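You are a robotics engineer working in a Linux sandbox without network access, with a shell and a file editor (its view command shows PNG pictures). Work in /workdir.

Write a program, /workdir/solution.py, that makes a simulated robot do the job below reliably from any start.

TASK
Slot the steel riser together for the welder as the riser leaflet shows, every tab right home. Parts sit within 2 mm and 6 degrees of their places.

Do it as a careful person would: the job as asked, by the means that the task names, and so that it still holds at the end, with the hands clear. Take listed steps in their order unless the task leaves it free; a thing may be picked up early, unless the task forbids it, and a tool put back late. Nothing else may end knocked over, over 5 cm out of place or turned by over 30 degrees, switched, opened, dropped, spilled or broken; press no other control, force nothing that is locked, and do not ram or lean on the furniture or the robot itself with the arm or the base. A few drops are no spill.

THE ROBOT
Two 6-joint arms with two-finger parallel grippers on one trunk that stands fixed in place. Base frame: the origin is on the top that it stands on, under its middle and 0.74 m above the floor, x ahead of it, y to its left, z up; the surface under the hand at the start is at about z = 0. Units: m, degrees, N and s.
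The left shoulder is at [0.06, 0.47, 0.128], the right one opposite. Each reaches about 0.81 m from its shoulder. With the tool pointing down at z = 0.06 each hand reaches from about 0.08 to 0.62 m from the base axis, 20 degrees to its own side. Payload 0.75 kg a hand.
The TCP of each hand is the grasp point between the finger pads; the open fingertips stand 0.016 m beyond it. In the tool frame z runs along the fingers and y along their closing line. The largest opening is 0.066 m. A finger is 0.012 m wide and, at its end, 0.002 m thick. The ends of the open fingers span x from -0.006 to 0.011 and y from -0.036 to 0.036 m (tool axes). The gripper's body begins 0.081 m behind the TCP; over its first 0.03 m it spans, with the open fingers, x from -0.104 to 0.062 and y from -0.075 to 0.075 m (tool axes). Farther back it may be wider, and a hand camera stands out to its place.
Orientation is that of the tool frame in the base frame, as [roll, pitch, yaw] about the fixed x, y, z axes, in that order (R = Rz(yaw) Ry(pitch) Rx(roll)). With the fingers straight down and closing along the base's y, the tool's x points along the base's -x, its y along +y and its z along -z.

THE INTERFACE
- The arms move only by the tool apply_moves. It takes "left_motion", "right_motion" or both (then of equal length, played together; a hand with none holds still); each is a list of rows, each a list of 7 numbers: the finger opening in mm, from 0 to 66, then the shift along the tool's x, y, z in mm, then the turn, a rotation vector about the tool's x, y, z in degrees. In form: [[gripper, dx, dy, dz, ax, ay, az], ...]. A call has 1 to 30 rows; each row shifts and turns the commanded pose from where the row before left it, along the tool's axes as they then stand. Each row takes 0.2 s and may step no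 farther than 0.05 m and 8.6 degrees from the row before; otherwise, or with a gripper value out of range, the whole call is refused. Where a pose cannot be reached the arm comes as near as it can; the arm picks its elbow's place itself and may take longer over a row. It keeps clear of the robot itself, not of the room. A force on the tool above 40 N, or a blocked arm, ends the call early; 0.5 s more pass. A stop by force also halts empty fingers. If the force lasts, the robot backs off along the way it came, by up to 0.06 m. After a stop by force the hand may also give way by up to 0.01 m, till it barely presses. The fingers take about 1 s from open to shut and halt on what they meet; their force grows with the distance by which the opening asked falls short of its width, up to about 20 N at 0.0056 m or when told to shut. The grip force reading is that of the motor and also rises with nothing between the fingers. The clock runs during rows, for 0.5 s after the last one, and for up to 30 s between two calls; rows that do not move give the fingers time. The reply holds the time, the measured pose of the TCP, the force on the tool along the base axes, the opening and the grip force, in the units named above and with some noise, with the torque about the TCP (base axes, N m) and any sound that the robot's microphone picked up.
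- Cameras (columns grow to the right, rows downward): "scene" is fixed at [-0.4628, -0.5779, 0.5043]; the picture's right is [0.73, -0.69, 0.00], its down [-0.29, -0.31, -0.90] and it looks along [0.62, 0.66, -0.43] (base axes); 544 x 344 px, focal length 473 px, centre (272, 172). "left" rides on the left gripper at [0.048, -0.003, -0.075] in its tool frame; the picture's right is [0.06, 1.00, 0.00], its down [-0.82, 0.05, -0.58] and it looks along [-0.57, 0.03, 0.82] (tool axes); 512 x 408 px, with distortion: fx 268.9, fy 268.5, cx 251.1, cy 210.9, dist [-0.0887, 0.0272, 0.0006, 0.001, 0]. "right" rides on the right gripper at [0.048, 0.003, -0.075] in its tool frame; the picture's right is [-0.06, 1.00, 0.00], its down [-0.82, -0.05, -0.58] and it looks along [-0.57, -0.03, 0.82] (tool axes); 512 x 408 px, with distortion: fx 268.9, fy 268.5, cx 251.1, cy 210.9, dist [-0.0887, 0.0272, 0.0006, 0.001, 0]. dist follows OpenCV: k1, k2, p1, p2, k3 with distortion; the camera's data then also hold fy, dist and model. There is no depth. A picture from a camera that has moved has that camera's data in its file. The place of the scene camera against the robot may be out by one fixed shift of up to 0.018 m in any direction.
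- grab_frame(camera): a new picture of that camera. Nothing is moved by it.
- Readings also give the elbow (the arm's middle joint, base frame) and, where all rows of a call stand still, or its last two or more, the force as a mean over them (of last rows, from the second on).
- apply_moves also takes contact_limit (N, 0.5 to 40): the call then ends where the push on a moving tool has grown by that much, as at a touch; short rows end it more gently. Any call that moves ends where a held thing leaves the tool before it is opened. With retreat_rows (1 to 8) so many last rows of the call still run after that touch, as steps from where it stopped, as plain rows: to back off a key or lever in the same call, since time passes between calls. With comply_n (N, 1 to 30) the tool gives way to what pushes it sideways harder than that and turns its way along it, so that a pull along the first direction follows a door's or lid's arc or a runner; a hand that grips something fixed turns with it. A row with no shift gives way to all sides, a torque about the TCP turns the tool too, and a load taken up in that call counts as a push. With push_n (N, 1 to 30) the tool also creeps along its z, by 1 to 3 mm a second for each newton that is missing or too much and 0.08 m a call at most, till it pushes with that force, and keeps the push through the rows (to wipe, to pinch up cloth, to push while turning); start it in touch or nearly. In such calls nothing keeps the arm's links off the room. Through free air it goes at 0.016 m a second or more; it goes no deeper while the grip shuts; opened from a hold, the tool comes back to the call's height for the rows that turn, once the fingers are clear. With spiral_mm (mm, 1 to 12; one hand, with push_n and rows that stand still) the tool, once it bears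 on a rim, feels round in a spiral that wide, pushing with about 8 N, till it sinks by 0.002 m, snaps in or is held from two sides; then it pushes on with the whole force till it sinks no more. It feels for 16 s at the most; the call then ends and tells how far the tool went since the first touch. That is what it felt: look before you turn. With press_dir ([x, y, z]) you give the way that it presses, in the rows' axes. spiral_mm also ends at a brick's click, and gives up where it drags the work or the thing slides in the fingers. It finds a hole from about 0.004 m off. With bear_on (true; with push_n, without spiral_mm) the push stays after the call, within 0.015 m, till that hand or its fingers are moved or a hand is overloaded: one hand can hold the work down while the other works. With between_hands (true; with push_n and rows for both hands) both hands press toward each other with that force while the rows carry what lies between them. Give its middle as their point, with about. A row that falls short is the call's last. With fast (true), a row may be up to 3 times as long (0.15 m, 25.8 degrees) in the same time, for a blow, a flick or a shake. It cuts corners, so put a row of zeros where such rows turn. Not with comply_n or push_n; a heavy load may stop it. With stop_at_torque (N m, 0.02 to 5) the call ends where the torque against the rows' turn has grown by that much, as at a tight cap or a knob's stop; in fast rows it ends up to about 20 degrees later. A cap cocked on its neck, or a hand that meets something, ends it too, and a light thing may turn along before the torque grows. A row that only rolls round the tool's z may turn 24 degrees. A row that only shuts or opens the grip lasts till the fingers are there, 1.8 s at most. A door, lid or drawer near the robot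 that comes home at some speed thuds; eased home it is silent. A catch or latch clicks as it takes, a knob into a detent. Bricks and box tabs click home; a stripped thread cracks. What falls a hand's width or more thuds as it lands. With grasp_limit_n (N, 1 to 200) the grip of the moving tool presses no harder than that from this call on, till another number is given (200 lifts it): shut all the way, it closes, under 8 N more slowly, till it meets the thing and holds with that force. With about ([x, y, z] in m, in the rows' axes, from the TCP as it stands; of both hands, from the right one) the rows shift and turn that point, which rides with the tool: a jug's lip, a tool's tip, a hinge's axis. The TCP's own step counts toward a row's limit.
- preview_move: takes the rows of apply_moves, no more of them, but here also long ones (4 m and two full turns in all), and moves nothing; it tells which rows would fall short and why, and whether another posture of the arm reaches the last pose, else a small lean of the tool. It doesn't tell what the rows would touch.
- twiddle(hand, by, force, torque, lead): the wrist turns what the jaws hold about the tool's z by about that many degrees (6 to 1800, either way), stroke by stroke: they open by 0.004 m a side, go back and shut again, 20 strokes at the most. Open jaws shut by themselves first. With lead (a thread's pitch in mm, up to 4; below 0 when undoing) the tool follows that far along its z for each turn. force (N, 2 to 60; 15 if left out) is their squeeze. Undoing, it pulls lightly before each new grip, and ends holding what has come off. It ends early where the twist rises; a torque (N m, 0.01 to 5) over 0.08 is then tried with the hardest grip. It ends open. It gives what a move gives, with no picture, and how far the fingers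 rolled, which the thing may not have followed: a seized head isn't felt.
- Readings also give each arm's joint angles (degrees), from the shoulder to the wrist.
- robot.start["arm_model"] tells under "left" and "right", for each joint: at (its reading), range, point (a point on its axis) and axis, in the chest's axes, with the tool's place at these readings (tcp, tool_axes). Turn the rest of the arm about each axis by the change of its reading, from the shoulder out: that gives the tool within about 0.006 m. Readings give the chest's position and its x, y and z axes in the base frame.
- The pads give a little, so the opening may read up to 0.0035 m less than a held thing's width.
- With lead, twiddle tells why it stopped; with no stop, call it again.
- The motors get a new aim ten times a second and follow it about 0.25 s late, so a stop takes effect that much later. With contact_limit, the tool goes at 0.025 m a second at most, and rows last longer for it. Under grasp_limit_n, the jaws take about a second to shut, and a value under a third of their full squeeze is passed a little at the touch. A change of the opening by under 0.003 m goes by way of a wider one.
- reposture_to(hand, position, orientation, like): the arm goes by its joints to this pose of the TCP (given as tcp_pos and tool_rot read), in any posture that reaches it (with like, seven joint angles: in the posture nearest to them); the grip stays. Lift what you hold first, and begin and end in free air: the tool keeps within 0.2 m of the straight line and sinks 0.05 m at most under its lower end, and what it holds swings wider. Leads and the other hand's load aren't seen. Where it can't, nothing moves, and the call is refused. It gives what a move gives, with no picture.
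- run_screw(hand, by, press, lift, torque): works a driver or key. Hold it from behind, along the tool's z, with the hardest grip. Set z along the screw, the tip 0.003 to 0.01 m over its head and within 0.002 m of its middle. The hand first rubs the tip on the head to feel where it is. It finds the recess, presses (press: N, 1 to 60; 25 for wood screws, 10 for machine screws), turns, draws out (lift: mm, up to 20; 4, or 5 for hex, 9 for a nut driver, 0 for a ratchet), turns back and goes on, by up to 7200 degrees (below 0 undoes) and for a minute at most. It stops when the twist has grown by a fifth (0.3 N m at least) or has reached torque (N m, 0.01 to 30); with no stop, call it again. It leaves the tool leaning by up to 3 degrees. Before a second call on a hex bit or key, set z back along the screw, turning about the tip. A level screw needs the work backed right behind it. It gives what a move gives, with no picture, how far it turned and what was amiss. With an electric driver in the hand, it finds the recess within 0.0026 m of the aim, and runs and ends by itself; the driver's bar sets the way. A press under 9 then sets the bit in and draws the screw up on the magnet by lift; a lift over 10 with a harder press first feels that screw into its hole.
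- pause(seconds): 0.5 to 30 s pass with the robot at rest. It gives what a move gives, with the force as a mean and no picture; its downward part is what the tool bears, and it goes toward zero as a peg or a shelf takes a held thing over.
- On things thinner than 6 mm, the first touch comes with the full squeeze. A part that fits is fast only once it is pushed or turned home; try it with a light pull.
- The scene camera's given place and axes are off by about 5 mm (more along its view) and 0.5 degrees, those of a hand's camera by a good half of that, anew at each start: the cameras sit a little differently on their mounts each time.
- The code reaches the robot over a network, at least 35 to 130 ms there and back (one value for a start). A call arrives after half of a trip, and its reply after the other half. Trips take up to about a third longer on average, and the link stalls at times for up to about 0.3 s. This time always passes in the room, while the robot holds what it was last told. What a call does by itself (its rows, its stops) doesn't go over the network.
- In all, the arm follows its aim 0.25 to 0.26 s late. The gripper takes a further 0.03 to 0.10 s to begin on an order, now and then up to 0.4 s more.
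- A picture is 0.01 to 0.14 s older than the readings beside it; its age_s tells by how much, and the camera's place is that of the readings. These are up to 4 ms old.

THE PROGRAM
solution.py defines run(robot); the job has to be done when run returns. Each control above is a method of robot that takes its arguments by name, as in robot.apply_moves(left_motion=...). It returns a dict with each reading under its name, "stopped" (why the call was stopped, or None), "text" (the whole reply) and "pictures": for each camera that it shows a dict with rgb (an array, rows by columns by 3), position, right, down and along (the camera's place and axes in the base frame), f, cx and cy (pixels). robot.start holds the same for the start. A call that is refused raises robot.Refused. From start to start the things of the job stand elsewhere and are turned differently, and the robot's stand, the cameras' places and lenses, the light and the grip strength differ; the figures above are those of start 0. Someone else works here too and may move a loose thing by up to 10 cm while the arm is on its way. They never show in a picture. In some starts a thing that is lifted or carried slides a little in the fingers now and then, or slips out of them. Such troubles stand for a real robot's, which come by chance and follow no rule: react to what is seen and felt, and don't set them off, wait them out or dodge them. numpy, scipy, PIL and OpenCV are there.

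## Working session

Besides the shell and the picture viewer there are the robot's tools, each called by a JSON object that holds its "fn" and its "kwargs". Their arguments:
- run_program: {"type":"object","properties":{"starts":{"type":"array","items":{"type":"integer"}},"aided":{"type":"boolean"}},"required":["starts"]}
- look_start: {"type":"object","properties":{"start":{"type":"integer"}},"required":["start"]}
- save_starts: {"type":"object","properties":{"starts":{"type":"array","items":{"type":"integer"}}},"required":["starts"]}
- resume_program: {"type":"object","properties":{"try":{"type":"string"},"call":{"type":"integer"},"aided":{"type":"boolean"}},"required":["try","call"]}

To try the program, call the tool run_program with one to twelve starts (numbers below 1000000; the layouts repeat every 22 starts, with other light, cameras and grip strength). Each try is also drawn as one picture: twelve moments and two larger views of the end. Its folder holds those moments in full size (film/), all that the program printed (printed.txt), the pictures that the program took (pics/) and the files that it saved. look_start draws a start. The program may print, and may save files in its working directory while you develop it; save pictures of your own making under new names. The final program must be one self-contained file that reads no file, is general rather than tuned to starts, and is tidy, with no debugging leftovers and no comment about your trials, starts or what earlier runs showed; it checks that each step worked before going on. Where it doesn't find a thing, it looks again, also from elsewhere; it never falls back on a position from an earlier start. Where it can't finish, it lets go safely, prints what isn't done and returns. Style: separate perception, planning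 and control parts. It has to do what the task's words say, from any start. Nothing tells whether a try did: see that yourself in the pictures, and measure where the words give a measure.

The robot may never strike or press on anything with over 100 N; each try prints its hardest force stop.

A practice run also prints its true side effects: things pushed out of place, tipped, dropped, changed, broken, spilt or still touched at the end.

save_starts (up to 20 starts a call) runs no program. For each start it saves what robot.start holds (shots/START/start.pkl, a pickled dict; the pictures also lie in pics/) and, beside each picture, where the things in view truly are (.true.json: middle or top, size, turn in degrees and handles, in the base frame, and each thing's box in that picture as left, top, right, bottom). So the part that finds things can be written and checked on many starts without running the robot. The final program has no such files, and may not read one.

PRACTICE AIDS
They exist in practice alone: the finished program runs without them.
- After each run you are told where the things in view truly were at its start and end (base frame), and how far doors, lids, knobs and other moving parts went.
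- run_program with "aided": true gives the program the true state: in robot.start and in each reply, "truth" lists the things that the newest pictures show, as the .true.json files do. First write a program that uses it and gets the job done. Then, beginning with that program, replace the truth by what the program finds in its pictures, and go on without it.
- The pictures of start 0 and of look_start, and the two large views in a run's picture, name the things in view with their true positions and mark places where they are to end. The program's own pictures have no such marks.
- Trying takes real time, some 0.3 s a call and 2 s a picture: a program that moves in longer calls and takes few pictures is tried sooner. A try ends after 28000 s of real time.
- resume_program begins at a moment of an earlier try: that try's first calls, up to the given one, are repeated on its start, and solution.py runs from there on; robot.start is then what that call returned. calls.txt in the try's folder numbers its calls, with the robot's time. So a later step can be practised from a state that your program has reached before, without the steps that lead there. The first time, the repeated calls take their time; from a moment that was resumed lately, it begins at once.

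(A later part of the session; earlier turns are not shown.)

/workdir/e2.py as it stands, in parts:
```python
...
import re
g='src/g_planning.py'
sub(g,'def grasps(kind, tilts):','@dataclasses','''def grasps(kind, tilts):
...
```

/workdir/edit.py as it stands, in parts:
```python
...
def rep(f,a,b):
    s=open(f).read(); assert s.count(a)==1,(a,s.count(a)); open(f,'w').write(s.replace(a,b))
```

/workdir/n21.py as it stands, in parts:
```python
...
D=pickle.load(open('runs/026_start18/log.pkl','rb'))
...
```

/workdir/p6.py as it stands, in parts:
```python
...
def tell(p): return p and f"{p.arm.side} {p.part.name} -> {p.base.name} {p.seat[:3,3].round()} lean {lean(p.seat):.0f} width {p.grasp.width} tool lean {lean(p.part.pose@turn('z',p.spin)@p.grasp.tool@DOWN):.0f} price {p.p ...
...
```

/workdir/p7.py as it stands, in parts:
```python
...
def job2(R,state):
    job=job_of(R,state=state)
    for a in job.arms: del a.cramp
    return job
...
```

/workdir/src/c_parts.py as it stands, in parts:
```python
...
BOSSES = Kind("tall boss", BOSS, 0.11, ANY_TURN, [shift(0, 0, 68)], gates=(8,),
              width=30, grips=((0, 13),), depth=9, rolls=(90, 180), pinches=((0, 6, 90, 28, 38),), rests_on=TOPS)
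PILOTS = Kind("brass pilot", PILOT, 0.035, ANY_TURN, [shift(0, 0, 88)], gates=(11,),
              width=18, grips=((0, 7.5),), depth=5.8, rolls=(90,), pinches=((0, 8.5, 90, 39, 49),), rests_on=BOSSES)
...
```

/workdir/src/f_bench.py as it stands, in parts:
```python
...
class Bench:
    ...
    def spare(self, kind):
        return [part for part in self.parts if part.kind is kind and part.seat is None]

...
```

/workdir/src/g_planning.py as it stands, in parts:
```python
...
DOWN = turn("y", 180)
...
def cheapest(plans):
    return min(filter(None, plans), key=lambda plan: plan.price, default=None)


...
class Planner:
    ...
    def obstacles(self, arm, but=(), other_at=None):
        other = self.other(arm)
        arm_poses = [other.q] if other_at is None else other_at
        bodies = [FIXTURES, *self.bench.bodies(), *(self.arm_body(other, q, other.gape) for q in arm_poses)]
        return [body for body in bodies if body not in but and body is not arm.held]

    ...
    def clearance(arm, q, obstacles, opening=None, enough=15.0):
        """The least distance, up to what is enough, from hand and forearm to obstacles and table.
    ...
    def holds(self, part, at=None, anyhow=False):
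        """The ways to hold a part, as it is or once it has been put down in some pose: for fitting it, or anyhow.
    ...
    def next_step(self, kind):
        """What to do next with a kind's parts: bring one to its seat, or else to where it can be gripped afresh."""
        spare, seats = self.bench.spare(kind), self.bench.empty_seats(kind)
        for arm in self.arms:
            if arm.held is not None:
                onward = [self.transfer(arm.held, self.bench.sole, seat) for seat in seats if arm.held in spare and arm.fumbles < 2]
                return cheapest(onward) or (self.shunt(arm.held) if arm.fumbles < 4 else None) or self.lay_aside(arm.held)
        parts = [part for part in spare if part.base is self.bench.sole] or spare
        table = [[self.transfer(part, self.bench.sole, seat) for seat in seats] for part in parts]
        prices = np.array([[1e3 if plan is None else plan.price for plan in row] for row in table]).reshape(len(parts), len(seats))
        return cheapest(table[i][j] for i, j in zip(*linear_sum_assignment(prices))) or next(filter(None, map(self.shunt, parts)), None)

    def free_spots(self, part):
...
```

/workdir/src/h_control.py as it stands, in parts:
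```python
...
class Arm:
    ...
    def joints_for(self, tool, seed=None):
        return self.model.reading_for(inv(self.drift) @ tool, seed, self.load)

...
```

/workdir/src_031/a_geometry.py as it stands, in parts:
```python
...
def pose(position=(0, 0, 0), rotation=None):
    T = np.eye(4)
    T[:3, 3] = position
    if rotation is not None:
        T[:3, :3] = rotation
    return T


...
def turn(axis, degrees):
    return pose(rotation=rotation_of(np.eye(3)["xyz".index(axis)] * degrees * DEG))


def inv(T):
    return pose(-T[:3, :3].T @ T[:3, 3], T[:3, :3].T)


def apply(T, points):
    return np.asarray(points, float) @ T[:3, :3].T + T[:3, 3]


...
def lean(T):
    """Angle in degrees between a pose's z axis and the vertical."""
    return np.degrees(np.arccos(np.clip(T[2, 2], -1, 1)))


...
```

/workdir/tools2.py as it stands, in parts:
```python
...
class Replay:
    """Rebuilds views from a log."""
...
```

```bash
cd /workdir && cat > p8.py <<'E'
from p7 import *
R=Replay('runs/036_start0'); R.start=R.D['start']
S=R.D['snaps']; st=R.D['looks'][-1]['after']; st=[(n,p,b,BOSSES.seats[0] if n=='tall boss' else s) for n,p,b,s in st]
job=job2(R,st); pl=job.planner; part=job.bench.spare(PILOTS)[0]
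print(part.pose, apply(inv(job.bench.leaflet.pose),part.middle))
print(tell(pl.next_step(PILOTS)))
for arm,g,picks in job.planner.holds(part,anyhow=True):
    for yaw in part.kind.turns:
        tool=part.pose@turn('z',yaw)@g.tool
        if tool[2,2]<-0.75 and abs(tool[2,1])<0.13 and arm.side=='right':
            q=arm.joints_for(tool); obs=job.planner.obstacles(arm,[part],[])
            print('  ',arm.side,g.width,g.price,round(lean(tool@DOWN)),tool[:3,0].round(1),[round(p) for p,y,q in picks() if y==yaw], q is not None and [(o.name,round(job.planner.clearance(arm,q,[o],g.opening,10),1)) for o in obs if job.planner.clearance(arm,q,[o],g.opening,10)<1][:3])
E
python p8.py | sed 's/np.float64//g' | cut -c1-220 | head -40
```

```text
[[   0.96   -0.     -0.28  291.38]
 [  -0.28   -0.     -0.96 -111.45]
 [   0.      1.     -0.      9.14]
 [   0.      0.      0.      1.  ]] [116.94  -9.91   6.  ]
None
   right 18 22.5 0 [0.3 1.  0. ] [] [('leaflet', (-1.5))]
   right 18 22.5 0 [-0.3 -1.  -0. ] [] [('leaflet', (-1.5))]
   right 39 12 0 [ 1.  -0.3  0. ] [] [('leaflet', (-1.5))]
   right 39 12 15 [ 0.9 -0.3  0.3] [] [('leaflet', (-1.2))]
   right 39 12 30 [ 0.8 -0.2  0.5] [] [('leaflet', (-1.2))]
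   right 39 12 30 [ 0.8 -0.2 -0.5] [] [('leaflet', (-33.3))]
   right 39 12 15 [ 0.9 -0.3 -0.3] [] [('leaflet', (-1.4))]
   right 39 19.5 0 [ 1.  -0.3  0. ] [] [('leaflet', (-1.3))]
   right 39 19.5 15 [ 0.9 -0.3  0.3] [] [('leaflet', (-1.4))]
   right 39 19.5 30 [ 0.8 -0.2  0.5] [] [('leaflet', (-1.0))]
   right 39 19.5 30 [ 0.8 -0.2 -0.5] [] [('leaflet', (-33.4))]
   right 39 19.5 15 [ 0.9 -0.3 -0.3] [] [('leaflet', (-1.5))]
   right 39 12 30 [-0.8  0.2  0.5] [] [('leaflet', (-39.3))]
   right 39 12 15 [-0.9  0.3  0.3] [] [('leaflet', (-1.5))]
   right 39 12 0 [-1.   0.3 -0. ] [] [('leaflet', (-1.5))]
   right 39 12 15 [-0.9  0.3 -0.3] [] [('leaflet', (-1.5))]
   right 39 12 30 [-0.8  0.2 -0.5] [] [('leaflet', (-1.5))]
   right 39 19.5 30 [-0.8  0.2  0.5] [] [('leaflet', (-39.4))]
   right 39 19.5 15 [-0.9  0.3  0.3] [] [('leaflet', (-1.4))]
   right 39 19.5 0 [-1.   0.3 -0. ] [] [('leaflet', (-1.4))]
   right 39 19.5 15 [-0.9  0.3 -0.3] [] [('leaflet', (-1.0))]
   right 39 19.5 30 [-0.8  0.2 -0.5] [] [('leaflet', (-0.8))]
   right 39 12 30 [ 0.8 -0.2 -0.5] [] [('leaflet', (-33.3))]
   right 39 12 15 [ 0.9 -0.3 -0.3] [] [('leaflet', (-1.4))]
   right 39 12 0 [ 1.  -0.3  0. ] [] [('leaflet', (-1.5))]
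   right 39 12 15 [ 0.9 -0.3  0.3] [] [('leaflet', (-1.2))]
   right 39 12 30 [ 0.8 -0.2  0.5] [] [('leaflet', (-1.2))]
   right 39 19.5 30 [ 0.8 -0.2 -0.5] [] [('leaflet', (-33.4))]
   right 39 19.5 15 [ 0.9 -0.3 -0.3] [] [('leaflet', (-1.5))]
   right 39 19.5 0 [ 1.  -0.3  0. ] [] [('leaflet', (-1.3))]
   right 39 19.5 15 [ 0.9 -0.3  0.3] [] [('leaflet', (-1.4))]
   right 39 19.5 30 [ 0.8 -0.2  0.5] [] [('leaflet', (-1.0))]
   right 39 12 0 [-1.   0.3 -0. ] [] [('leaflet', (-1.5))]
   right 39 12 15 [-0.9  0.3 -0.3] [] [('leaflet', (-1.5))]
   right 39 12 30 [-0.8  0.2 -0.5] [] [('leaflet', (-1.5))]
```

```bash
cd /workdir && python - <<'E'
from edit import *
rep('src/g_planning.py','''        return cheapest(table[i][j] for i, j in zip(*linear_sum_assignment(prices))) or next(filter(None, map(self.shunt, parts)), None)
''','''        direct = cheapest(table[i][j] for i, j in zip(*linear_sum_assignment(prices)))
        return direct if direct and direct.price < 45 else cheapest([direct, *map(self.shunt, parts)])
''')
E
grep -h '^PICK' runs/030_*/ex.txt | sed 's/.*price //' | sort -n | uniq -c | tail -12 | tr '\n' ';'
cat > t4.py <<'E'

RESUME=('031_start3',383)
E
cat src/*.py exlib4.py t4.py > solution.py
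```

```text
     19 12;      9 13;      2 14;      1 15;      6 16;      1 17;      3 18;      1 19;      1 21;      1 23;      2 33;      1 47;
```

{"fn": "resume_program", "kwargs": {"try": "031_start3", "call": 383, "aided": true}}

```text
start 3: the program ran to its end; ended at 878 s after 456 calls; force stops 0; side effects: none; picture: runs/037_start3/film.png
truly, at the start (base frame, m): cheek plate middle [0.189, 0.338, 0.045], turned -6.0 degrees; cross web middle [0.179, 0.247, 0.04], turned -6.0 degrees; tabbed gusset middle [0.113, -0.12, 0.034], turned 4.0 degrees; short bush middle [0.23, 0.076, 0.011], turned 144.0 degrees; cheek plate middle [0.184, 0.292, 0.045], turned -6.0 degrees; cross web middle [0.174, 0.201, 0.04], turned -6.0 degrees; tabbed gusset middle [0.116, -0.166, 0.034], turned 4.0 degrees; short bush middle [0.169, -0.252, 0.016], turned 14.0 degrees; slotted top plate middle [0.18, -0.162, 0.021], turned -86.0 degrees; tall boss middle [0.243, -0.027, 0.014], turned 3.0 degrees; brass pilot middle [0.258, -0.071, 0.02], turned 147.0 degrees; riser leaflet middle [0.395, 0.061, 0.133], turned -87.0 degrees; plate rack middle [0.181, 0.27, 0.008], turned -96.0 degrees; slotted sole plate middle [0.13, 0.05, 0.006], turned -90.0 degrees; bush rack middle [0.115, -0.182, 0.009], turned -86.0 degrees; blue heel post middle [0.328, -0.438, 0.027], turned -90.0 degrees
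truly, at the end (base frame, m): cheek plate middle [0.147, 0.05, 0.041], turned -90.0 degrees; cross web middle [0.13, 0.02, 0.036], turned 0.0 degrees; tabbed gusset middle [0.094, 0.05, 0.03], turned -180.0 degrees; short bush middle [0.13, 0.124, 0.013], turned 123.0 degrees; cheek plate middle [0.113, 0.05, 0.041], turned -90.0 degrees; cross web middle [0.13, 0.08, 0.036], turned 0.0 degrees; tabbed gusset middle [0.166, 0.05, 0.03], turned 0.0 degrees; short bush middle [0.13, -0.024, 0.013], turned 34.0 degrees; slotted top plate middle [0.13, 0.05, 0.076], turned -90.0 degrees; tall boss middle [0.13, 0.05, 0.086], turned -5.0 degrees; brass pilot middle [0.13, 0.05, 0.109], turned 168.0 degrees; plate rack middle [0.181, 0.272, 0.008], turned -96.0 degrees; bush rack middle [0.115, -0.183, 0.009], turned -86.0 degrees; black rest button middle [0.274, -0.438, 0.023], turned -90.0 degrees; slotted sole plate middle [0.13, 0.05, 0.006], turned -90.0 degrees; blue heel post middle [0.328, -0.438, 0.027], turned -90.0 degrees
All parts of the riser are home.
```

```bash
cd /workdir && grep -E '^(TROUBLE|STOP|END|STOCK|SETDOWN|FEEL|AMISS|PICK)' runs/037_start3/ex.txt | cut -c1-200 | head -8; cat src/*.py exlib4.py > solution.py; df -h /workdir | tail -1
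```

```text
STOCK 0 [438s #392] 4 views [183.8 293.5 146.9] found [(' plate', [184.0, 288.0, 24.0], 43, False)] missing [] cpu 11
PICK [451s #399] cheek plate left [184.  287.5  23.8] seat plate rack [-69.   0.  16.] lean 7 width 52.8 price 37
TROUBLE [476s #418] the other hand finds no place to watch from
PICK [518s #463] cheek plate left [185.9 293.5  16.9] seat sole plate [ 0. 17.  0.] lean 0 width 6 price 10
PICK [571s #519] cross web left [176.2 202.4  16.8] seat sole plate [30.  0.  0.] lean 0 width 6 price 11
PICK [640s #598] cross web left [180.1 246.4  17. ] seat sole plate [-30.   0.   0.] lean 5 width 6 price 12
PICK [704s #675] top plate right [ 185.2 -161.5   17.5] seat sole plate [ 0.  0. 60.] lean 1 width 56 price 7
PICK [751s #723] tall boss left [247.4 -26.9   8.7] seat sole plate [ 0.  0. 68.] lean 1 width 30 price 9
/dev/vda        252G  8.7G   73G  11% /
```

{"fn": "run_program", "kwargs": {"starts": [100,107,111,114,116,118,120,121,122,123,124,125], "aided": true}}

```text
start 100: the program ran to its end; ended at 729 s after 714 calls; force stops 0; side effects: none; picture: runs/038_start100/film.png
truly, at the start (base frame, m): cheek plate middle [0.12, 0.287, 0.045], turned 9.0 degrees; cross web middle [0.134, 0.196, 0.04], turned 9.0 degrees; tabbed gusset middle [0.132, -0.163, 0.034], turned 0.0 degrees; short bush middle [0.326, -0.37, 0.011], turned 38.0 degrees; cheek plate middle [0.127, 0.242, 0.045], turned 9.0 degrees; cross web middle [0.141, 0.151, 0.04], turned 9.0 degrees; tabbed gusset middle [0.132, -0.209, 0.034], turned 0.0 degrees; short bush middle [-0.026, -0.168, 0.011], turned -12.0 degrees; slotted top plate middle [0.196, -0.209, 0.021], turned -90.0 degrees; tall boss middle [0.209, -0.091, 0.014],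 turned -51.0 degrees; brass pilot middle [0.201, -0.326, 0.02], turned -39.0 degrees; riser leaflet middle [0.405, -0.005, 0.133], turned -108.0 degrees; blue heel post middle [0.328, -0.488, 0.027], turned -90.0 degrees; red guide post middle [0.436, -0.488, 0.043], turned -90.0 degrees; black rest button middle [0.274, -0.488, 0.023], turned -90.0 degrees; black rest button middle [0.328, -0.542, 0.023], turned -90.0 degrees
truly, at the end (base frame, m): cheek plate middle [0.113, 0.0, 0.041], turned -90.0 degrees; cross web middle [0.13, 0.03, 0.036], turned 0.0 degrees; tabbed gusset middle [0.094, 0.0, 0.03], turned -180.0 degrees; short bush middle [0.13, -0.074, 0.013], turned 103.0 degrees; cheek plate middle [0.147, 0.0, 0.041], turned -90.0 degrees; cross web middle [0.13, -0.03, 0.036], turned 0.0 degrees; tabbed gusset middle [0.166, 0.0, 0.03], turned 0.0 degrees; short bush middle [0.13, 0.074, 0.013], turned -31.0 degrees; slotted top plate middle [0.13, 0.001, 0.076], turned -90.0 degrees; tall boss middle [0.131, 0.001, 0.086], turned -105.0 degrees; brass pilot middle [0.131, 0.001, 0.109], turned -3.0 degrees; plate rack middle [0.131, 0.22, 0.008], turned -82.0 degrees; bush rack middle [0.13, -0.225, 0.009], turned -90.0 degrees; slotted sole plate middle [0.13, 0.0, 0.006], turned -90.0 degrees; riser leaflet middle [0.405, -0.005, 0.133], turned -108.0 degrees; post rack middle [0.355, -0.542, 0.01], turned -90.0 degrees
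All parts of the riser are home.

start 107: the program ran to its end; ended at 744 s after 761 calls; force stops 0; side effects: none; picture: runs/038_start107/film.png
truly, at the start (base frame, m): cheek plate middle [0.189, 0.351, 0.045], turned -27.0 degrees; cross web middle [0.147, 0.269, 0.04], turned -27.0 degrees; tabbed gusset middle [0.132, -0.113, 0.034], turned 0.0 degrees; short bush middle [0.098, -0.317, 0.011], turned -165.0 degrees; cheek plate middle [0.168, 0.31, 0.045], turned -27.0 degrees; cross web middle [0.127, 0.228, 0.04], turned -27.0 degrees; tabbed gusset middle [0.132, -0.159, 0.034], turned 0.0 degrees; short bush middle [0.032, -0.339, 0.011], turned 0.0 degrees; slotted top plate middle [0.196, -0.159, 0.021], turned -90.0 degrees; tall boss middle [0.239, -0.335, 0.014], turned 59.0 degrees; brass pilot middle [0.242, -0.014, 0.02], turned 92.0 degrees; riser leaflet middle [0.397, 0.086, 0.133], turned -94.0 degrees; plate rack middle [0.158, 0.289, 0.008], turned -117.0 degrees; slotted sole plate middle [0.13, 0.05, 0.006], turned -90.0 degrees; bush rack middle [0.13, -0.175, 0.009], turned -90.0 degrees; blue heel post middle [0.328, -0.438, 0.027], turned -90.0 degrees
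truly, at the end (base frame, m): cheek plate middle [0.113, 0.05, 0.041], turned -90.0 degrees; cross web middle [0.13, 0.08, 0.036], turned 0.0 degrees; tabbed gusset middle [0.094, 0.05, 0.03], turned 180.0 degrees; short bush middle [0.13, -0.024, 0.013], turned -152.0 degrees; cheek plate middle [0.147, 0.05, 0.041], turned -90.0 degrees; cross web middle [0.13, 0.02, 0.036], turned 0.0 degrees; tabbed gusset middle [0.166, 0.05, 0.03], turned 0.0 degrees; short bush middle [0.13, 0.124, 0.013], turned -148.0 degrees; slotted top plate middle [0.13, 0.05, 0.076], turned -90.0 degrees; tall boss middle [0.13, 0.05, 0.086], turned 107.0 degrees; brass pilot middle [0.129, 0.05, 0.109], turned 91.0 degrees; plate rack middle [0.158, 0.29, 0.008], turned -117.0 degrees; bush rack middle [0.13, -0.175, 0.009], turned -90.0 degrees; black rest button middle [0.274, -0.438, 0.023], turned -90.0 degrees; blue heel post middle [0.328, -0.438, 0.027], turned -90.0 degrees; slotted sole plate middle [0.13, 0.05, 0.006], turned -90.0 degrees
All parts of the riser are home.

start 111: the program ran to its end; ended at 820 s after 783 calls; force stops 0; side effects: none; picture: runs/038_start111/film.png
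truly, at the start (base frame, m): cheek plate middle [0.141, 0.346, 0.045], turned -23.0 degrees; cross web middle [0.105, 0.262, 0.04], turned -23.0 degrees; tabbed gusset middle [0.125, -0.109, 0.034], turned -3.0 degrees; short bush middle [0.352, -0.298, 0.011], turned -31.0 degrees; cheek plate middle [0.123, 0.304, 0.045], turned -23.0 degrees; cross web middle [0.086, 0.22, 0.04], turned -23.0 degrees; tabbed gusset middle [0.122, -0.155, 0.034], turned -3.0 degrees; slotted top plate middle [0.186, -0.158, 0.021], turned -93.0 degrees; tall boss middle [-0.023, -0.172, 0.014], turned 29.0 degrees; brass pilot middle [0.253, 0.117, 0.02], turned -179.0 degrees; red guide post middle [0.436, -0.438, 0.043], turned -90.0 degrees; red guide post middle [0.436, -0.546, 0.043], turned -90.0 degrees; blue heel post middle [0.382, -0.492, 0.027], turned -90.0 degrees; blue heel post middle [0.328, -0.438, 0.027], turned -90.0 degrees; black rest button middle [0.328, -0.492, 0.023], turned -90.0 degrees; blue heel post middle [0.382, -0.546, 0.027], turned -90.0 degrees
truly, at the end (base frame, m): cheek plate middle [0.147, 0.05, 0.041], turned -90.0 degrees; cross web middle [0.13, 0.02, 0.036], turned 0.0 degrees; tabbed gusset middle [0.094, 0.05, 0.03], turned -180.0 degrees; short bush middle [0.13, -0.024, 0.013], turned 22.0 degrees; cheek plate middle [0.113, 0.05, 0.041], turned -90.0 degrees; cross web middle [0.13, 0.08, 0.036], turned 0.0 degrees; tabbed gusset middle [0.166, 0.05, 0.03], turned 0.0 degrees; short bush middle [0.13, 0.124, 0.013], turned 168.0 degrees; slotted top plate middle [0.13, 0.05, 0.076], turned -90.0 degrees; tall boss middle [0.13, 0.05, 0.086], turned 13.0 degrees; brass pilot middle [0.13, 0.05, 0.109], turned 172.0 degrees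; plate rack middle [0.114, 0.284, 0.008], turned -114.0 degrees; bush rack middle [0.12, -0.171, 0.009], turned -93.0 degrees; black rest button middle [0.274, -0.438, 0.023], turned -90.0 degrees; riser leaflet middle [0.381, 0.091, 0.133], turned -90.0 degrees; slotted sole plate middle [0.13, 0.05, 0.006], turned -90.0 degrees
All parts of the riser are home.

start 114: the program ran to its end; ended at 701 s after 717 calls; force stops 0; side effects: none; picture: runs/038_start114/film.png
truly, at the start (base frame, m): cheek plate middle [0.139, 0.34, 0.045], turned 12.0 degrees; cross web middle [0.159, 0.25, 0.04], turned 12.0 degrees; tabbed gusset middle [0.102, -0.111, 0.034], turned 1.0 degrees; short bush middle [0.018, 0.219, 0.011], turned -52.0 degrees; cheek plate middle [0.149, 0.295, 0.045], turned 12.0 degrees; cross web middle [0.168, 0.205, 0.04], turned 12.0 degrees; tabbed gusset middle [0.103, -0.157, 0.034], turned 1.0 degrees; short bush middle [-0.001, -0.294, 0.011], turned 72.0 degrees; slotted top plate middle [0.167, -0.157, 0.021], turned -89.0 degrees; tall boss middle [0.241, -0.186, 0.014], turned -67.0 degrees; brass pilot middle [0.236, 0.028, 0.02], turned 152.0 degrees; riser leaflet middle [0.386, 0.018, 0.133], turned -92.0 degrees; slotted sole plate middle [0.13, 0.05, 0.006], turned -90.0 degrees; bush rack middle [0.101, -0.173, 0.009], turned -89.0 degrees; plate rack middle [0.154, 0.272, 0.008], turned -78.0 degrees
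truly, at the end (base frame, m): cheek plate middle [0.113, 0.05, 0.041], turned -90.0 degrees; cross web middle [0.13, 0.08, 0.036], turned 0.0 degrees; tabbed gusset middle [0.094, 0.05, 0.03], turned -180.0 degrees; short bush middle [0.13, 0.124, 0.013], turned -31.0 degrees; cheek plate middle [0.147, 0.05, 0.041], turned -90.0 degrees; cross web middle [0.13, 0.02, 0.036], turned 0.0 degrees; tabbed gusset middle [0.166, 0.05, 0.03], turned 0.0 degrees; short bush middle [0.13, -0.024, 0.013], turned 32.0 degrees; slotted top plate middle [0.131, 0.05, 0.076], turned -90.0 degrees; tall boss middle [0.131, 0.05, 0.086], turned -39.0 degrees; brass pilot middle [0.131, 0.051, 0.109], turned 145.0 degrees; plate rack middle [0.153, 0.275, 0.008], turned -78.0 degrees; bush rack middle [0.101, -0.175, 0.009], turned -89.0 degrees; black rest button middle [0.274, -0.438, 0.023], turned -90.0 degrees; slotted sole plate middle [0.13, 0.05, 0.006], turned -90.0 degrees; blue heel post middle [0.328, -0.438, 0.027], turned -90.0 degrees
All parts of the riser are home.

start 116: the program ran to its end; ended at 843 s after 749 calls; force stops 0; side effects: none; picture: runs/038_start116/film.png
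truly, at the start (base frame, m): cheek plate middle [0.125, 0.291, 0.045], turned -7.0 degrees; cross web middle [0.113, 0.2, 0.04], turned -7.0 degrees; tabbed gusset middle [0.102, -0.147, 0.034], turned 3.0 degrees; short bush middle [-0.035, -0.249, 0.011], turned 129.0 degrees; cheek plate middle [0.119, 0.246, 0.045], turned -7.0 degrees; cross web middle [0.107, 0.154, 0.04], turned -7.0 degrees; short bush middle [0.343, -0.348, 0.011], turned -54.0 degrees; slotted top plate middle [0.168, -0.19, 0.021], turned -87.0 degrees; tall boss middle [0.223, -0.342, 0.014], turned -49.0 degrees; brass pilot middle [0.237, -0.106, 0.02], turned 142.0 degrees; riser leaflet middle [0.372, -0.001, 0.133], turned -91.0 degrees; slotted sole plate middle [0.13, 0.0, 0.006], turned -90.0 degrees; bush rack middle [0.103, -0.209, 0.009], turned -87.0 degrees; plate rack middle [0.116, 0.223, 0.008], turned -97.0 degrees; black rest button middle [0.274, -0.488, 0.023], turned -90.0 degrees; blue heel post middle [0.328, -0.488, 0.027], turned -90.0 degrees
truly, at the end (base frame, m): cheek plate middle [0.113, 0.0, 0.041], turned -90.0 degrees; cross web middle [0.13, -0.03, 0.036], turned 0.0 degrees; tabbed gusset middle [0.094, 0.0, 0.03], turned -180.0 degrees; short bush middle [0.13, 0.074, 0.013], turned 107.0 degrees; cheek plate middle [0.147, 0.0, 0.041], turned -90.0 degrees; cross web middle [0.13, 0.03, 0.036], turned 0.0 degrees; tabbed gusset middle [0.166, 0.0, 0.03], turned 0.0 degrees; short bush middle [0.13, -0.074, 0.013], turned 1.0 degrees; slotted top plate middle [0.13, 0.001, 0.076], turned -90.0 degrees; tall boss middle [0.13, 0.001, 0.086], turned -14.0 degrees; brass pilot middle [0.13, 0.001, 0.109], turned 147.0 degrees; plate rack middle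 [0.116, 0.226, 0.008], turned -97.0 degrees; bush rack middle [0.103, -0.208, 0.009], turned -87.0 degrees; black rest button middle [0.274, -0.488, 0.023], turned -90.0 degrees; slotted sole plate middle [0.13, 0.0, 0.006], turned -90.0 degrees; blue heel post middle [0.328, -0.488, 0.027], turned -90.0 degrees
All parts of the riser are home.

start 118: the program ran to its end; ended at 786 s after 761 calls; force stops 0; side effects: none; picture: runs/038_start118/film.png
truly, at the start (base frame, m): cheek plate middle [0.115, 0.322, 0.045], turned 9.0 degrees; cross web middle [0.129, 0.231, 0.04], turned 9.0 degrees; tabbed gusset middle [0.113, -0.112, 0.034], turned -1.0 degrees; short bush middle [0.191, -0.354, 0.011], turned 157.0 degrees; cheek plate middle [0.122, 0.277, 0.045], turned 9.0 degrees; cross web middle [0.136, 0.186, 0.04], turned 9.0 degrees; tabbed gusset middle [0.113, -0.158, 0.034], turned -1.0 degrees; short bush middle [-0.016, -0.238, 0.011], turned -170.0 degrees; slotted top plate middle [0.177, -0.159, 0.021], turned -91.0 degrees; tall boss middle [0.224, -0.044, 0.014], turned -160.0 degrees; brass pilot middle [0.31, -0.307, 0.02], turned 145.0 degrees; riser leaflet middle [0.378, 0.094, 0.133], turned -96.0 degrees; slotted sole plate middle [0.13, 0.05, 0.006], turned -90.0 degrees; bush rack middle [0.11, -0.174, 0.009], turned -91.0 degrees; blue heel post middle [0.328, -0.438, 0.027], turned -90.0 degrees; black rest button middle [0.274, -0.438, 0.023], turned -90.0 degrees
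truly, at the end (base frame, m): cheek plate middle [0.113, 0.05, 0.041], turned -90.0 degrees; cross web middle [0.13, 0.08, 0.036], turned 0.0 degrees; tabbed gusset middle [0.094, 0.05, 0.03], turned 180.0 degrees; short bush middle [0.13, -0.024, 0.013], turned -164.0 degrees; cheek plate middle [0.147, 0.05, 0.041], turned -90.0 degrees; cross web middle [0.13, 0.02, 0.036], turned 0.0 degrees; tabbed gusset middle [0.166, 0.05, 0.03], turned 0.0 degrees; short bush middle [0.13, 0.124, 0.013], turned -168.0 degrees; slotted top plate middle [0.13, 0.05, 0.076], turned -90.0 degrees; tall boss middle [0.13, 0.05, 0.086], turned 180.0 degrees; brass pilot middle [0.13, 0.05, 0.109], turned -166.0 degrees; plate rack middle [0.125, 0.255, 0.008], turned -81.0 degrees; bush rack middle [0.11, -0.174, 0.009], turned -91.0 degrees; riser leaflet middle [0.378, 0.094, 0.133], turned -96.0 degrees; slotted sole plate middle [0.13, 0.05, 0.006], turned -90.0 degrees
All parts of the riser are home.

start 120: the program ran to its end; ended at 732 s after 748 calls; force stops 0; side effects: none; picture: runs/038_start120/film.png
truly, at the start (base frame, m): cheek plate middle [0.084, 0.339, 0.045], turned 21.0 degrees; cross web middle [0.117, 0.254, 0.04], turned 21.0 degrees; tabbed gusset middle [0.132, -0.113, 0.034], turned 0.0 degrees; short bush middle [0.25, -0.054, 0.011], turned -85.0 degrees; cheek plate middle [0.1, 0.297, 0.045], turned 21.0 degrees; cross web middle [0.134, 0.211, 0.04], turned 21.0 degrees; short bush middle [-0.013, -0.107, 0.011], turned 125.0 degrees; slotted top plate middle [0.196, -0.159, 0.021], turned -90.0 degrees; tall boss middle [0.207, -0.391, 0.014], turned 78.0 degrees; brass pilot middle [0.209, -0.33, 0.02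], turned 123.0 degrees; riser leaflet middle [0.405, 0.005, 0.133], turned -85.0 degrees; slotted sole plate middle [0.13, 0.05, 0.006], turned -90.0 degrees; bush rack middle [0.13, -0.175, 0.009], turned -90.0 degrees; blue heel post middle [0.328, -0.438, 0.027], turned -90.0 degrees; black rest button middle [0.274, -0.438, 0.023], turned -90.0 degrees; red guide post middle [0.436, -0.438, 0.043], turned -90.0 degrees
truly, at the end (base frame, m): cheek plate middle [0.113, 0.05, 0.041], turned 90.0 degrees; cross web middle [0.13, 0.08, 0.036], turned 0.0 degrees; tabbed gusset middle [0.094, 0.05, 0.03], turned -180.0 degrees; short bush middle [0.13, 0.124, 0.013], turned -103.0 degrees; cheek plate middle [0.147, 0.05, 0.041], turned 90.0 degrees; cross web middle [0.13, 0.02, 0.036], turned 0.0 degrees; tabbed gusset middle [0.166, 0.05, 0.03], turned 0.0 degrees; short bush middle [0.13, -0.024, 0.013], turned 151.0 degrees; slotted top plate middle [0.13, 0.05, 0.076], turned -90.0 degrees; tall boss middle [0.13, 0.05, 0.086], turned 123.0 degrees; brass pilot middle [0.13, 0.05, 0.109], turned 155.0 degrees; plate rack middle [0.108, 0.277, 0.008], turned -69.0 degrees; bush rack middle [0.13, -0.175, 0.009], turned -90.0 degrees; black rest button middle [0.274, -0.438, 0.023], turned -90.0 degrees; slotted sole plate middle [0.13, 0.05, 0.006], turned -90.0 degrees; brass locating pin middle [0.274, -0.492, 0.03], turned -90.0 degrees
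All parts of the riser are home.

start 121: the program ran to its end; ended at 877 s after 851 calls; force stops 0; side effects: none; picture: runs/038_start121/film.png
truly, at the start (base frame, m): cheek plate middle [0.193, 0.329, 0.045], turned -17.0 degrees; cross web middle [0.165, 0.241, 0.04], turned -17.0 degrees; tabbed gusset middle [0.132, -0.113, 0.034], turned 0.0 degrees; short bush middle [0.158, -0.325, 0.011], turned 160.0 degrees; cheek plate middle [0.179, 0.285, 0.045], turned -17.0 degrees; cross web middle [0.152, 0.197, 0.04], turned -17.0 degrees; tabbed gusset middle [0.132, -0.159, 0.034], turned 0.0 degrees; short bush middle [-0.011, -0.154, 0.011], turned 119.0 degrees; slotted top plate middle [0.196, -0.159, 0.021], turned -90.0 degrees; tall boss middle [0.109, -0.291, 0.015], turned 179.0 degrees; brass pilot middle [0.279, -0.249, 0.02], turned 46.0 degrees; riser leaflet middle [0.406, -0.038, 0.133], turned -89.0 degrees; red guide post middle [0.436, -0.438, 0.043], turned -90.0 degrees; blue heel post middle [0.328, -0.438, 0.027], turned -90.0 degrees; black rest button middle [0.274, -0.438, 0.023], turned -90.0 degrees; bush rack middle [0.13, -0.175, 0.009], turned -90.0 degrees
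truly, at the end (base frame, m): cheek plate middle [0.147, 0.05, 0.041], turned -90.0 degrees; cross web middle [0.13, 0.02, 0.036], turned 0.0 degrees; tabbed gusset middle [0.094, 0.05, 0.03], turned -180.0 degrees; short bush middle [0.13, -0.024, 0.013], turned -179.0 degrees; cheek plate middle [0.113, 0.05, 0.041], turned -90.0 degrees; cross web middle [0.13, 0.08, 0.036], turned 0.0 degrees; tabbed gusset middle [0.166, 0.05, 0.03], turned 0.0 degrees; short bush middle [0.13, 0.124, 0.013], turned 91.0 degrees; slotted top plate middle [0.129, 0.051, 0.076], turned -90.0 degrees; tall boss middle [0.13, 0.051, 0.086], turned -1.0 degrees; brass pilot middle [0.13, 0.05, 0.109], turned 83.0 degrees; plate rack middle [0.172, 0.265, 0.008], turned -107.0 degrees; bush rack middle [0.13, -0.177, 0.009], turned -90.0 degrees; slotted sole plate middle [0.13, 0.05, 0.006], turned -90.0 degrees; riser leaflet middle [0.406, -0.038, 0.133], turned -89.0 degrees; post rack middle [0.355, -0.492, 0.01], turned -90.0 degrees
All parts of the riser are home.

start 122: the program ran to its end; ended at 4328 s after 1381 calls; force stops 0; side effects: none; picture: runs/038_start122/film.png
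truly, at the start (base frame, m): cheek plate middle [0.12, 0.287, 0.045], turned 9.0 degrees; cross web middle [0.134, 0.196, 0.04], turned 9.0 degrees; tabbed gusset middle [0.132, -0.163, 0.034], turned 0.0 degrees; short bush middle [0.326, -0.37, 0.011], turned 38.0 degrees; cheek plate middle [0.127, 0.242, 0.045], turned 9.0 degrees; cross web middle [0.141, 0.151, 0.04], turned 9.0 degrees; tabbed gusset middle [0.132, -0.209, 0.034], turned 0.0 degrees; short bush middle [-0.026, -0.168, 0.011], turned -12.0 degrees; slotted top plate middle [0.196, -0.209, 0.021], turned -90.0 degrees; tall boss middle [0.209, -0.091, 0.014], turned -51.0 degrees; brass pilot middle [0.201, -0.326, 0.02], turned -39.0 degrees; riser leaflet middle [0.405, -0.005, 0.133], turned -108.0 degrees; slotted sole plate middle [0.13, 0.0, 0.006], turned -90.0 degrees; blue heel post middle [0.328, -0.488, 0.027], turned -90.0 degrees; black rest button middle [0.274, -0.488, 0.023], turned -90.0 degrees; red guide post middle [0.436, -0.488, 0.043], turned -90.0 degrees
truly, at the end (base frame, m): cheek plate middle [0.12, 0.287, 0.045], turned 9.0 degrees; cross web middle [0.134, 0.196, 0.04], turned 9.0 degrees; tabbed gusset middle [0.094, 0.0, 0.03], turned 180.0 degrees; short bush middle [0.13, 0.074, 0.013], turned 105.0 degrees; cheek plate middle [0.127, 0.242, 0.045], turned 9.0 degrees; cross web middle [0.141, 0.151, 0.04], turned 9.0 degrees; tabbed gusset middle [0.166, 0.0, 0.03], turned 0.0 degrees; short bush middle [0.13, -0.074, 0.013], turned -41.0 degrees; slotted top plate middle [0.196, -0.209, 0.021], turned -90.0 degrees; tall boss middle [0.209, -0.091, 0.014], turned -51.0 degrees; brass pilot middle [0.201, -0.326, 0.02], turned -39.0 degrees; bush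 rack middle [0.13, -0.225, 0.009], turned -90.0 degrees; plate rack middle [0.131, 0.219, 0.008], turned -81.0 degrees; blue heel post middle [0.328, -0.488, 0.027], turned -90.0 degrees; slotted sole plate middle [0.13, 0.0, 0.006], turned -90.0 degrees; brass locating pin middle [0.274, -0.542, 0.03], turned -90.0 degrees
Giving up: too many steps in a row have failed.
Not fitted: cheek plate, cheek plate, cross web, cross web, top plate, tall boss, brass pilot.

start 123: the program ran to its end; ended at 733 s after 770 calls; force stops 0; side effects: none; picture: runs/038_start123/film.png
truly, at the start (base frame, m): cheek plate middle [0.082, 0.326, 0.045], turned 8.0 degrees; cross web middle [0.094, 0.235, 0.04], turned 8.0 degrees; tabbed gusset middle [0.132, -0.113, 0.034], turned 0.0 degrees; short bush middle [0.178, -0.389, 0.011], turned -165.0 degrees; cheek plate middle [0.088, 0.281, 0.045], turned 8.0 degrees; cross web middle [0.101, 0.19, 0.04], turned 8.0 degrees; tabbed gusset middle [0.132, -0.159, 0.034], turned 0.0 degrees; short bush middle [0.233, -0.325, 0.011], turned -30.0 degrees; slotted top plate middle [0.196, -0.159, 0.021], turned -90.0 degrees; tall boss middle [0.058, -0.313, 0.014], turned 55.0 degrees; brass pilot middle [0.245, 0.007, 0.02], turned 1.0 degrees; riser leaflet middle [0.416, -0.023, 0.133], turned -81.0 degrees; slotted sole plate middle [0.13, 0.05, 0.006], turned -90.0 degrees; bush rack middle [0.13, -0.175, 0.009], turned -90.0 degrees; plate rack middle [0.091, 0.258, 0.008], turned -82.0 degrees; blue heel post middle [0.328, -0.438, 0.027], turned -90.0 degrees
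truly, at the end (base frame, m): cheek plate middle [0.147, 0.05, 0.041], turned 90.0 degrees; cross web middle [0.13, 0.08, 0.036], turned 0.0 degrees; tabbed gusset middle [0.094, 0.05, 0.03], turned 180.0 degrees; short bush middle [0.13, 0.124, 0.013], turned 108.0 degrees; cheek plate middle [0.113, 0.05, 0.041], turned 90.0 degrees; cross web middle [0.13, 0.02, 0.036], turned 0.0 degrees; tabbed gusset middle [0.166, 0.05, 0.03], turned 0.0 degrees; short bush middle [0.13, -0.024, 0.013], turned 6.0 degrees; slotted top plate middle [0.13, 0.05, 0.076], turned -90.0 degrees; tall boss middle [0.13, 0.05, 0.086], turned 57.0 degrees; brass pilot middle [0.131, 0.049, 0.109], turned -12.0 degrees; plate rack middle [0.091, 0.262, 0.008], turned -82.0 degrees; bush rack middle [0.13, -0.175, 0.009], turned -90.0 degrees; black rest button middle [0.274, -0.438, 0.023], turned -90.0 degrees; slotted sole plate middle [0.13, 0.05, 0.006], turned -90.0 degrees; blue heel post middle [0.328, -0.438, 0.027], turned -90.0 degrees
All parts of the riser are home.

start 124: the program ran to its end; ended at 871 s after 822 calls; force stops 0; side effects: none; picture: runs/038_start124/film.png
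truly, at the start (base frame, m): cheek plate middle [0.2, 0.323, 0.045], turned -3.0 degrees; cross web middle [0.195, 0.231, 0.04], turned -3.0 degrees; tabbed gusset middle [0.132, -0.113, 0.034], turned 0.0 degrees; short bush middle [0.256, -0.035, 0.011], turned 149.0 degrees; cheek plate middle [0.197, 0.277, 0.045], turned -3.0 degrees; cross web middle [0.193, 0.185, 0.04], turned -3.0 degrees; tabbed gusset middle [0.132, -0.159, 0.034], turned 0.0 degrees; short bush middle [-0.02, -0.223, 0.011], turned -161.0 degrees; slotted top plate middle [0.196, -0.159, 0.021], turned -90.0 degrees; brass pilot middle [0.058, -0.312, 0.02], turned 176.0 degrees; riser leaflet middle [0.404, 0.016, 0.133], turned -86.0 degrees; slotted sole plate middle [0.13, 0.05, 0.006], turned -90.0 degrees; plate rack middle [0.196, 0.254, 0.008], turned -93.0 degrees; bush rack middle [0.13, -0.175, 0.009], turned -90.0 degrees; blue heel post middle [0.328, -0.438, 0.027], turned -90.0 degrees; black rest button middle [0.274, -0.438, 0.023], turned -90.0 degrees
truly, at the end (base frame, m): cheek plate middle [0.113, 0.05, 0.041], turned -90.0 degrees; cross web middle [0.13, 0.02, 0.036], turned 0.0 degrees; tabbed gusset middle [0.094, 0.05, 0.03], turned -180.0 degrees; short bush middle [0.13, 0.124, 0.013], turned 148.0 degrees; cheek plate middle [0.147, 0.05, 0.041], turned -90.0 degrees; cross web middle [0.13, 0.08, 0.036], turned 0.0 degrees; tabbed gusset middle [0.166, 0.05, 0.03], turned 0.0 degrees; short bush middle [0.13, -0.024, 0.013], turned 166.0 degrees; slotted top plate middle [0.131, 0.05, 0.076], turned -90.0 degrees; tall boss middle [0.13, 0.05, 0.086], turned 37.0 degrees; brass pilot middle [0.131, 0.05, 0.109], turned 158.0 degrees; plate rack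 middle [0.196, 0.257, 0.008], turned -93.0 degrees; bush rack middle [0.13, -0.175, 0.009], turned -90.0 degrees; black rest button middle [0.274, -0.438, 0.023], turned -90.0 degrees; slotted sole plate middle [0.13, 0.05, 0.006], turned -90.0 degrees; riser leaflet middle [0.404, 0.016, 0.133], turned -86.0 degrees
All parts of the riser are home.

start 125: the program ran to its end; ended at 770 s after 717 calls; force stops 0; side effects: none; picture: runs/038_start125/film.png
truly, at the start (base frame, m): cheek plate middle [0.194, 0.323, 0.045], turned -8.0 degrees; cross web middle [0.182, 0.232, 0.04], turned -8.0 degrees; tabbed gusset middle [0.132, -0.113, 0.034], turned 0.0 degrees; short bush middle [-0.019, 0.223, 0.011], turned -177.0 degrees; cheek plate middle [0.188, 0.278, 0.045], turned -8.0 degrees; cross web middle [0.176, 0.187, 0.04], turned -8.0 degrees; tabbed gusset middle [0.132, -0.159, 0.034], turned 0.0 degrees; short bush middle [-0.006, -0.124, 0.011], turned -63.0 degrees; slotted top plate middle [0.196, -0.159, 0.021], turned -90.0 degrees; brass pilot middle [0.223, -0.013, 0.02], turned -13.0 degrees; riser leaflet middle [0.402, 0.044, 0.133], turned -94.0 degrees; plate rack middle [0.185, 0.255, 0.008], turned -98.0 degrees; slotted sole plate middle [0.13, 0.05, 0.006], turned -90.0 degrees; bush rack middle [0.13, -0.175, 0.009], turned -90.0 degrees; blue heel post middle [0.328, -0.438, 0.027], turned -90.0 degrees; red guide post middle [0.436, -0.438, 0.043], turned -90.0 degrees
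truly, at the end (base frame, m): cheek plate middle [0.113, 0.05, 0.041], turned -90.0 degrees; cross web middle [0.13, 0.02, 0.036], turned 0.0 degrees; tabbed gusset middle [0.094, 0.05, 0.03], turned 180.0 degrees; short bush middle [0.13, 0.124, 0.013], turned -148.0 degrees; cheek plate middle [0.147, 0.05, 0.041], turned -90.0 degrees; cross web middle [0.13, 0.08, 0.036], turned 0.0 degrees; tabbed gusset middle [0.166, 0.05, 0.03], turned 0.0 degrees; short bush middle [0.13, -0.024, 0.013], turned -106.0 degrees; slotted top plate middle [0.13, 0.05, 0.076], turned -90.0 degrees; tall boss middle [0.13, 0.05, 0.086], turned -167.0 degrees; brass pilot middle [0.131, 0.05, 0.109], turned -46.0 degrees; plate rack middle [0.185, 0.255, 0.008], turned -98.0 degrees; bush rack middle [0.13, -0.176, 0.009], turned -90.0 degrees; black rest button middle [0.274, -0.438, 0.023], turned -90.0 degrees; slotted sole plate middle [0.13, 0.05, 0.006], turned -90.0 degrees; blue heel post middle [0.328, -0.438, 0.027], turned -90.0 degrees
All parts of the riser are home.
```

```bash
cd /workdir; grep -E '^(TROUBLE|STOP|END|STOCK|SETDOWN|FEEL|AMISS|PICK)' runs/038_start122/ex.txt | sed 's/np.float64//g' | cut -c1-250 | head -24; grep -A3 'PICK.*cheek' runs/038_start122/ex.txt | head -12 | cut -c1-200; for s in 100 107 111 114 116 118 120 121 123 124 125; do echo "== $s"; grep -E '^(TROUBLE|STOP|STOCK [1-9]|SETDOWN|FEEL)' runs/038_start$s/ex.txt | cut -c1-170 | head -6; done
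```

```text
STOCK 0 [60s #46] 12 views None found [('eaflet', [310.0, 23.0, 4.0], 1, False), ('e rack', [134.0, 173.0, 1.0], 1, False), ('h rack', [124.0, -226.0, 1.0], 0, False), (' plate', [144.0, 105.0, 16.0], 1, False), (' plate', [138.0, 150.0, 16.0], 1, Fa
PICK [60s #46] short bush right [ -31.  -168.5   11. ] seat sole plate [-74.   0.   0.] lean 0 width 26 price 9
PICK [135s #96] short bush right [ 318.9 -371.3   11.7] seat sole plate [74.  0.  0.] lean 20 width 26 price 14
PICK [192s #151] gusset right [ 126.2 -210.1   16.9] seat sole plate [  0. -36.   0.] lean 0 width 6 price 3
PICK [238s #202] gusset right [ 125.8 -164.3   17. ] seat sole plate [ 0. 36.  0.] lean 1 width 6 price 5
PICK [298s #256] cheek plate left [144.2 104.8  16.3] seat sole plate [ 0. 17.  0.] lean 1 width 6 price 12
TROUBLE [313s #260] the cheek plate is not where it was
STOCK 1 [336s #274] 4 views [144.5 104.7  45.5] found [] missing ['cheek plate'] cpu 11
STOCK 2 [362s #283] 4 views [144.5 104.7  45.5] found [] missing ['cheek plate'] cpu 14
STOCK 3 [408s #305] 10 views None found [] missing ['cheek plate'] cpu 95
STOCK 4 [462s #327] 10 views None found [] missing ['cheek plate'] cpu 101
PICK [462s #327] cheek plate left [137.7 150.3  16.5] seat sole plate [ 0. 17.  0.] lean 1 width 6 price 12
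TROUBLE [498s #334] the cheek plate is not where it was
STOCK 5 [522s #348] 4 views [136.5 150.7  45.8] found [] missing ['cheek plate', 'cheek plate'] cpu 16
STOCK 6 [552s #357] 4 views [136.5 150.7  45.8] found [] missing ['cheek plate', 'cheek plate'] cpu 15
STOCK 7 [600s #379] 10 views None found [] missing ['cheek plate', 'cheek plate'] cpu 156
STOCK 8 [653s #401] 10 views None found [] missing ['cheek plate', 'cheek plate'] cpu 174
STOCK 9 [712s #415] 6 views [250.  70.   0.] found [] missing ['cheek plate', 'cheek plate'] cpu 23
STOCK 10 [760s #429] 6 views [250. -70.   0.] found [] missing ['cheek plate', 'cheek plate'] cpu 23
STOCK 11 [824s #446] 7 views [130.  70.   0.] found [] missing ['cheek plate', 'cheek plate'] cpu 27
STOCK 12 [889s #463] 7 views [130. -70.   0.] found [] missing ['cheek plate', 'cheek plate'] cpu 26
STOCK 13 [928s #471] 3 views [10. 70.  0.] found [] missing ['cheek plate', 'cheek plate'] cpu 13
STOCK 14 [953s #479] 3 views [ 10. -70.   0.] found [] missing ['cheek plate', 'cheek plate'] cpu 13
STOCK 15 [982s #488] 4 views [250. 210.   0.] found [] missing ['cheek plate', 'cheek plate'] cpu 16
PICK [298s #256] cheek plate left [144.2 104.8  16.3] seat sole plate [ 0. 17.  0.] lean 1 width 6 price 12
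  look 28 [313s #260] 0.47 0.10 h1 cam 0.4 moved (-0.5 0.5 0.1 | -0.1 -0.1 -0.3) cpu 0.2
TROUBLE [313s #260] the cheek plate is not where it was
    creep -0.1,0.1,-1.1/0.1 -0.2,-0.2,-0.9/0.1 -0.2,-0.3,-0.3/0.1
--
PICK [462s #327] cheek plate left [137.7 150.3  16.5] seat sole plate [ 0. 17.  0.] lean 1 width 6 price 12
  look 29 [495s #329] 0.57 0.55 h1 cam 0.9 moved (-1.3 0.5 0.1 | -0.3 -0.4 0.1) cpu 0.1
    creep -0.2,-0.0,3.5/0.5 -0.4,0.2,2.0/0.5 0.3,-0.6,2.6/0.5 0.2,0.3,-0.4/0.4
  look 30 [498s #334] 0.50 0.39 h1 cam 0.3 moved (0.0 -0.1 -0.0 | -0.2 -0.0 -0.1) cpu 0.1
--
PICK [1342s #585] cheek plate right [103.6  -6.8  16.3] seat sole plate [ 0. 17.  0.] lean 3 width 6 price 14
  look 31 [1356s #587] 0.78 0.29 h2 cam 0.8 moved (1.1 -2.5 -1.6 | -0.1 0.3 -1.8) cpu 0.4
== 100
STOP [2s #2] apply_moves stopped in row 12 (left hand): the arm was blocked; the commanded pose is now the measured one ["left joints allow a turn about the tool's z of: 
TROUBLE [5s #2] the left arm was stopped: stopped in row 12 (left hand): the arm was blocked; the commanded pose is now the measured one
== 107
== 111
TROUBLE [158s #151] the short bush is not where it was
STOCK 1 [185s #169] 4 views [ 177.3 -372.9   12.9] found [('t bush', [243.0, -331.0, 11.0], 0, False)] missing [] cpu 5
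== 114
== 116
TROUBLE [196s #157] the gusset is not where it was
STOCK 1 [218s #171] 4 views [ 113.4 -191.3   34.1] found [('gusset', [114.0, -191.0, 17.0], 1, False)] missing [] cpu 15
TROUBLE [480s #437] a part has left the fingers
STOP [481s #439] apply_moves stopped in row 1 (left hand): the held thing left the tool; the commanded pose is now the measured one ["left joints allow a turn about the t
TROUBLE [482s #439] the left arm was stopped: stopped in row 1 (left hand): the held thing left the tool; the commanded pose is now the measured one
STOCK 2 [521s #461] 8 views [139.2  32.5  88.1] found [('ss web', [139.0, 32.0, 12.0], 1, True)] missing [] cpu 16
== 118
STOP [583s #581] apply_moves stopped in row 7 (right hand): the held thing left the tool; the commanded pose is now the measured one ["right joints allow a turn about the
TROUBLE [585s #581] the right arm was stopped: stopped in row 7 (right hand): the held thing left the tool; the commanded pose is now the measured one
STOCK 1 [605s #595] 4 views [ 179.6 -112.9  111.7] found [(' plate', [177.0, -162.0, 17.0], 1, False)] missing [] cpu 7
== 120
TROUBLE [141s #100] the short bush is not where it was
STOCK 1 [167s #119] 6 views [255.3 -55.2  11.3] found [('t bush', [261.0, 29.0, 11.0], 0, False)] missing [] cpu 9
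== 121
STOP [312s #293] apply_moves stopped in row 3 (left hand): the held thing left the tool; the commanded pose is now the measured one ["right joints allow a turn about the 
TROUBLE [313s #293] the right arm was stopped: stopped in row 3 (left hand): the held thing left the tool; the commanded pose is now the measured one
STOCK 1 [339s #311] 4 views [194.2 330.9  81. ] found [(' plate', [192.0, 332.0, 17.0], 1, False)] missing [] cpu 14
STOP [604s #602] apply_moves stopped in row 9 (right hand): the held thing left the tool; the commanded pose is now the measured one ["right joints allow a turn about the
TROUBLE [606s #602] the right arm was stopped: stopped in row 9 (right hand): the held thing left the tool; the commanded pose is now the measured one
STOCK 2 [638s #623] 7 views [186.  -44.2 113.1] found [(' plate', [190.0, -58.0, 10.0], 6, False)] missing [] cpu 12
== 123
TROUBLE [465s #503] the plate rack is not where it was
STOCK 1 [492s #521] 4 views [ 87.7 258.6   8.4] found [] missing [] cpu 2
== 124
TROUBLE [518s #494] a part has left the fingers
STOP [520s #496] apply_moves stopped in row 1 (left hand): the held thing left the tool; the commanded pose is now the measured one ["left joints allow a turn about the t
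TROUBLE [521s #496] the left arm was stopped: stopped in row 1 (left hand): the held thing left the tool; the commanded pose is now the measured one
STOCK 1 [565s #517] 7 views [130.4  78.2  65.2] found [('ss web', [130.0, 77.0, 23.0], 3, False)] missing [] cpu 16
== 125
```

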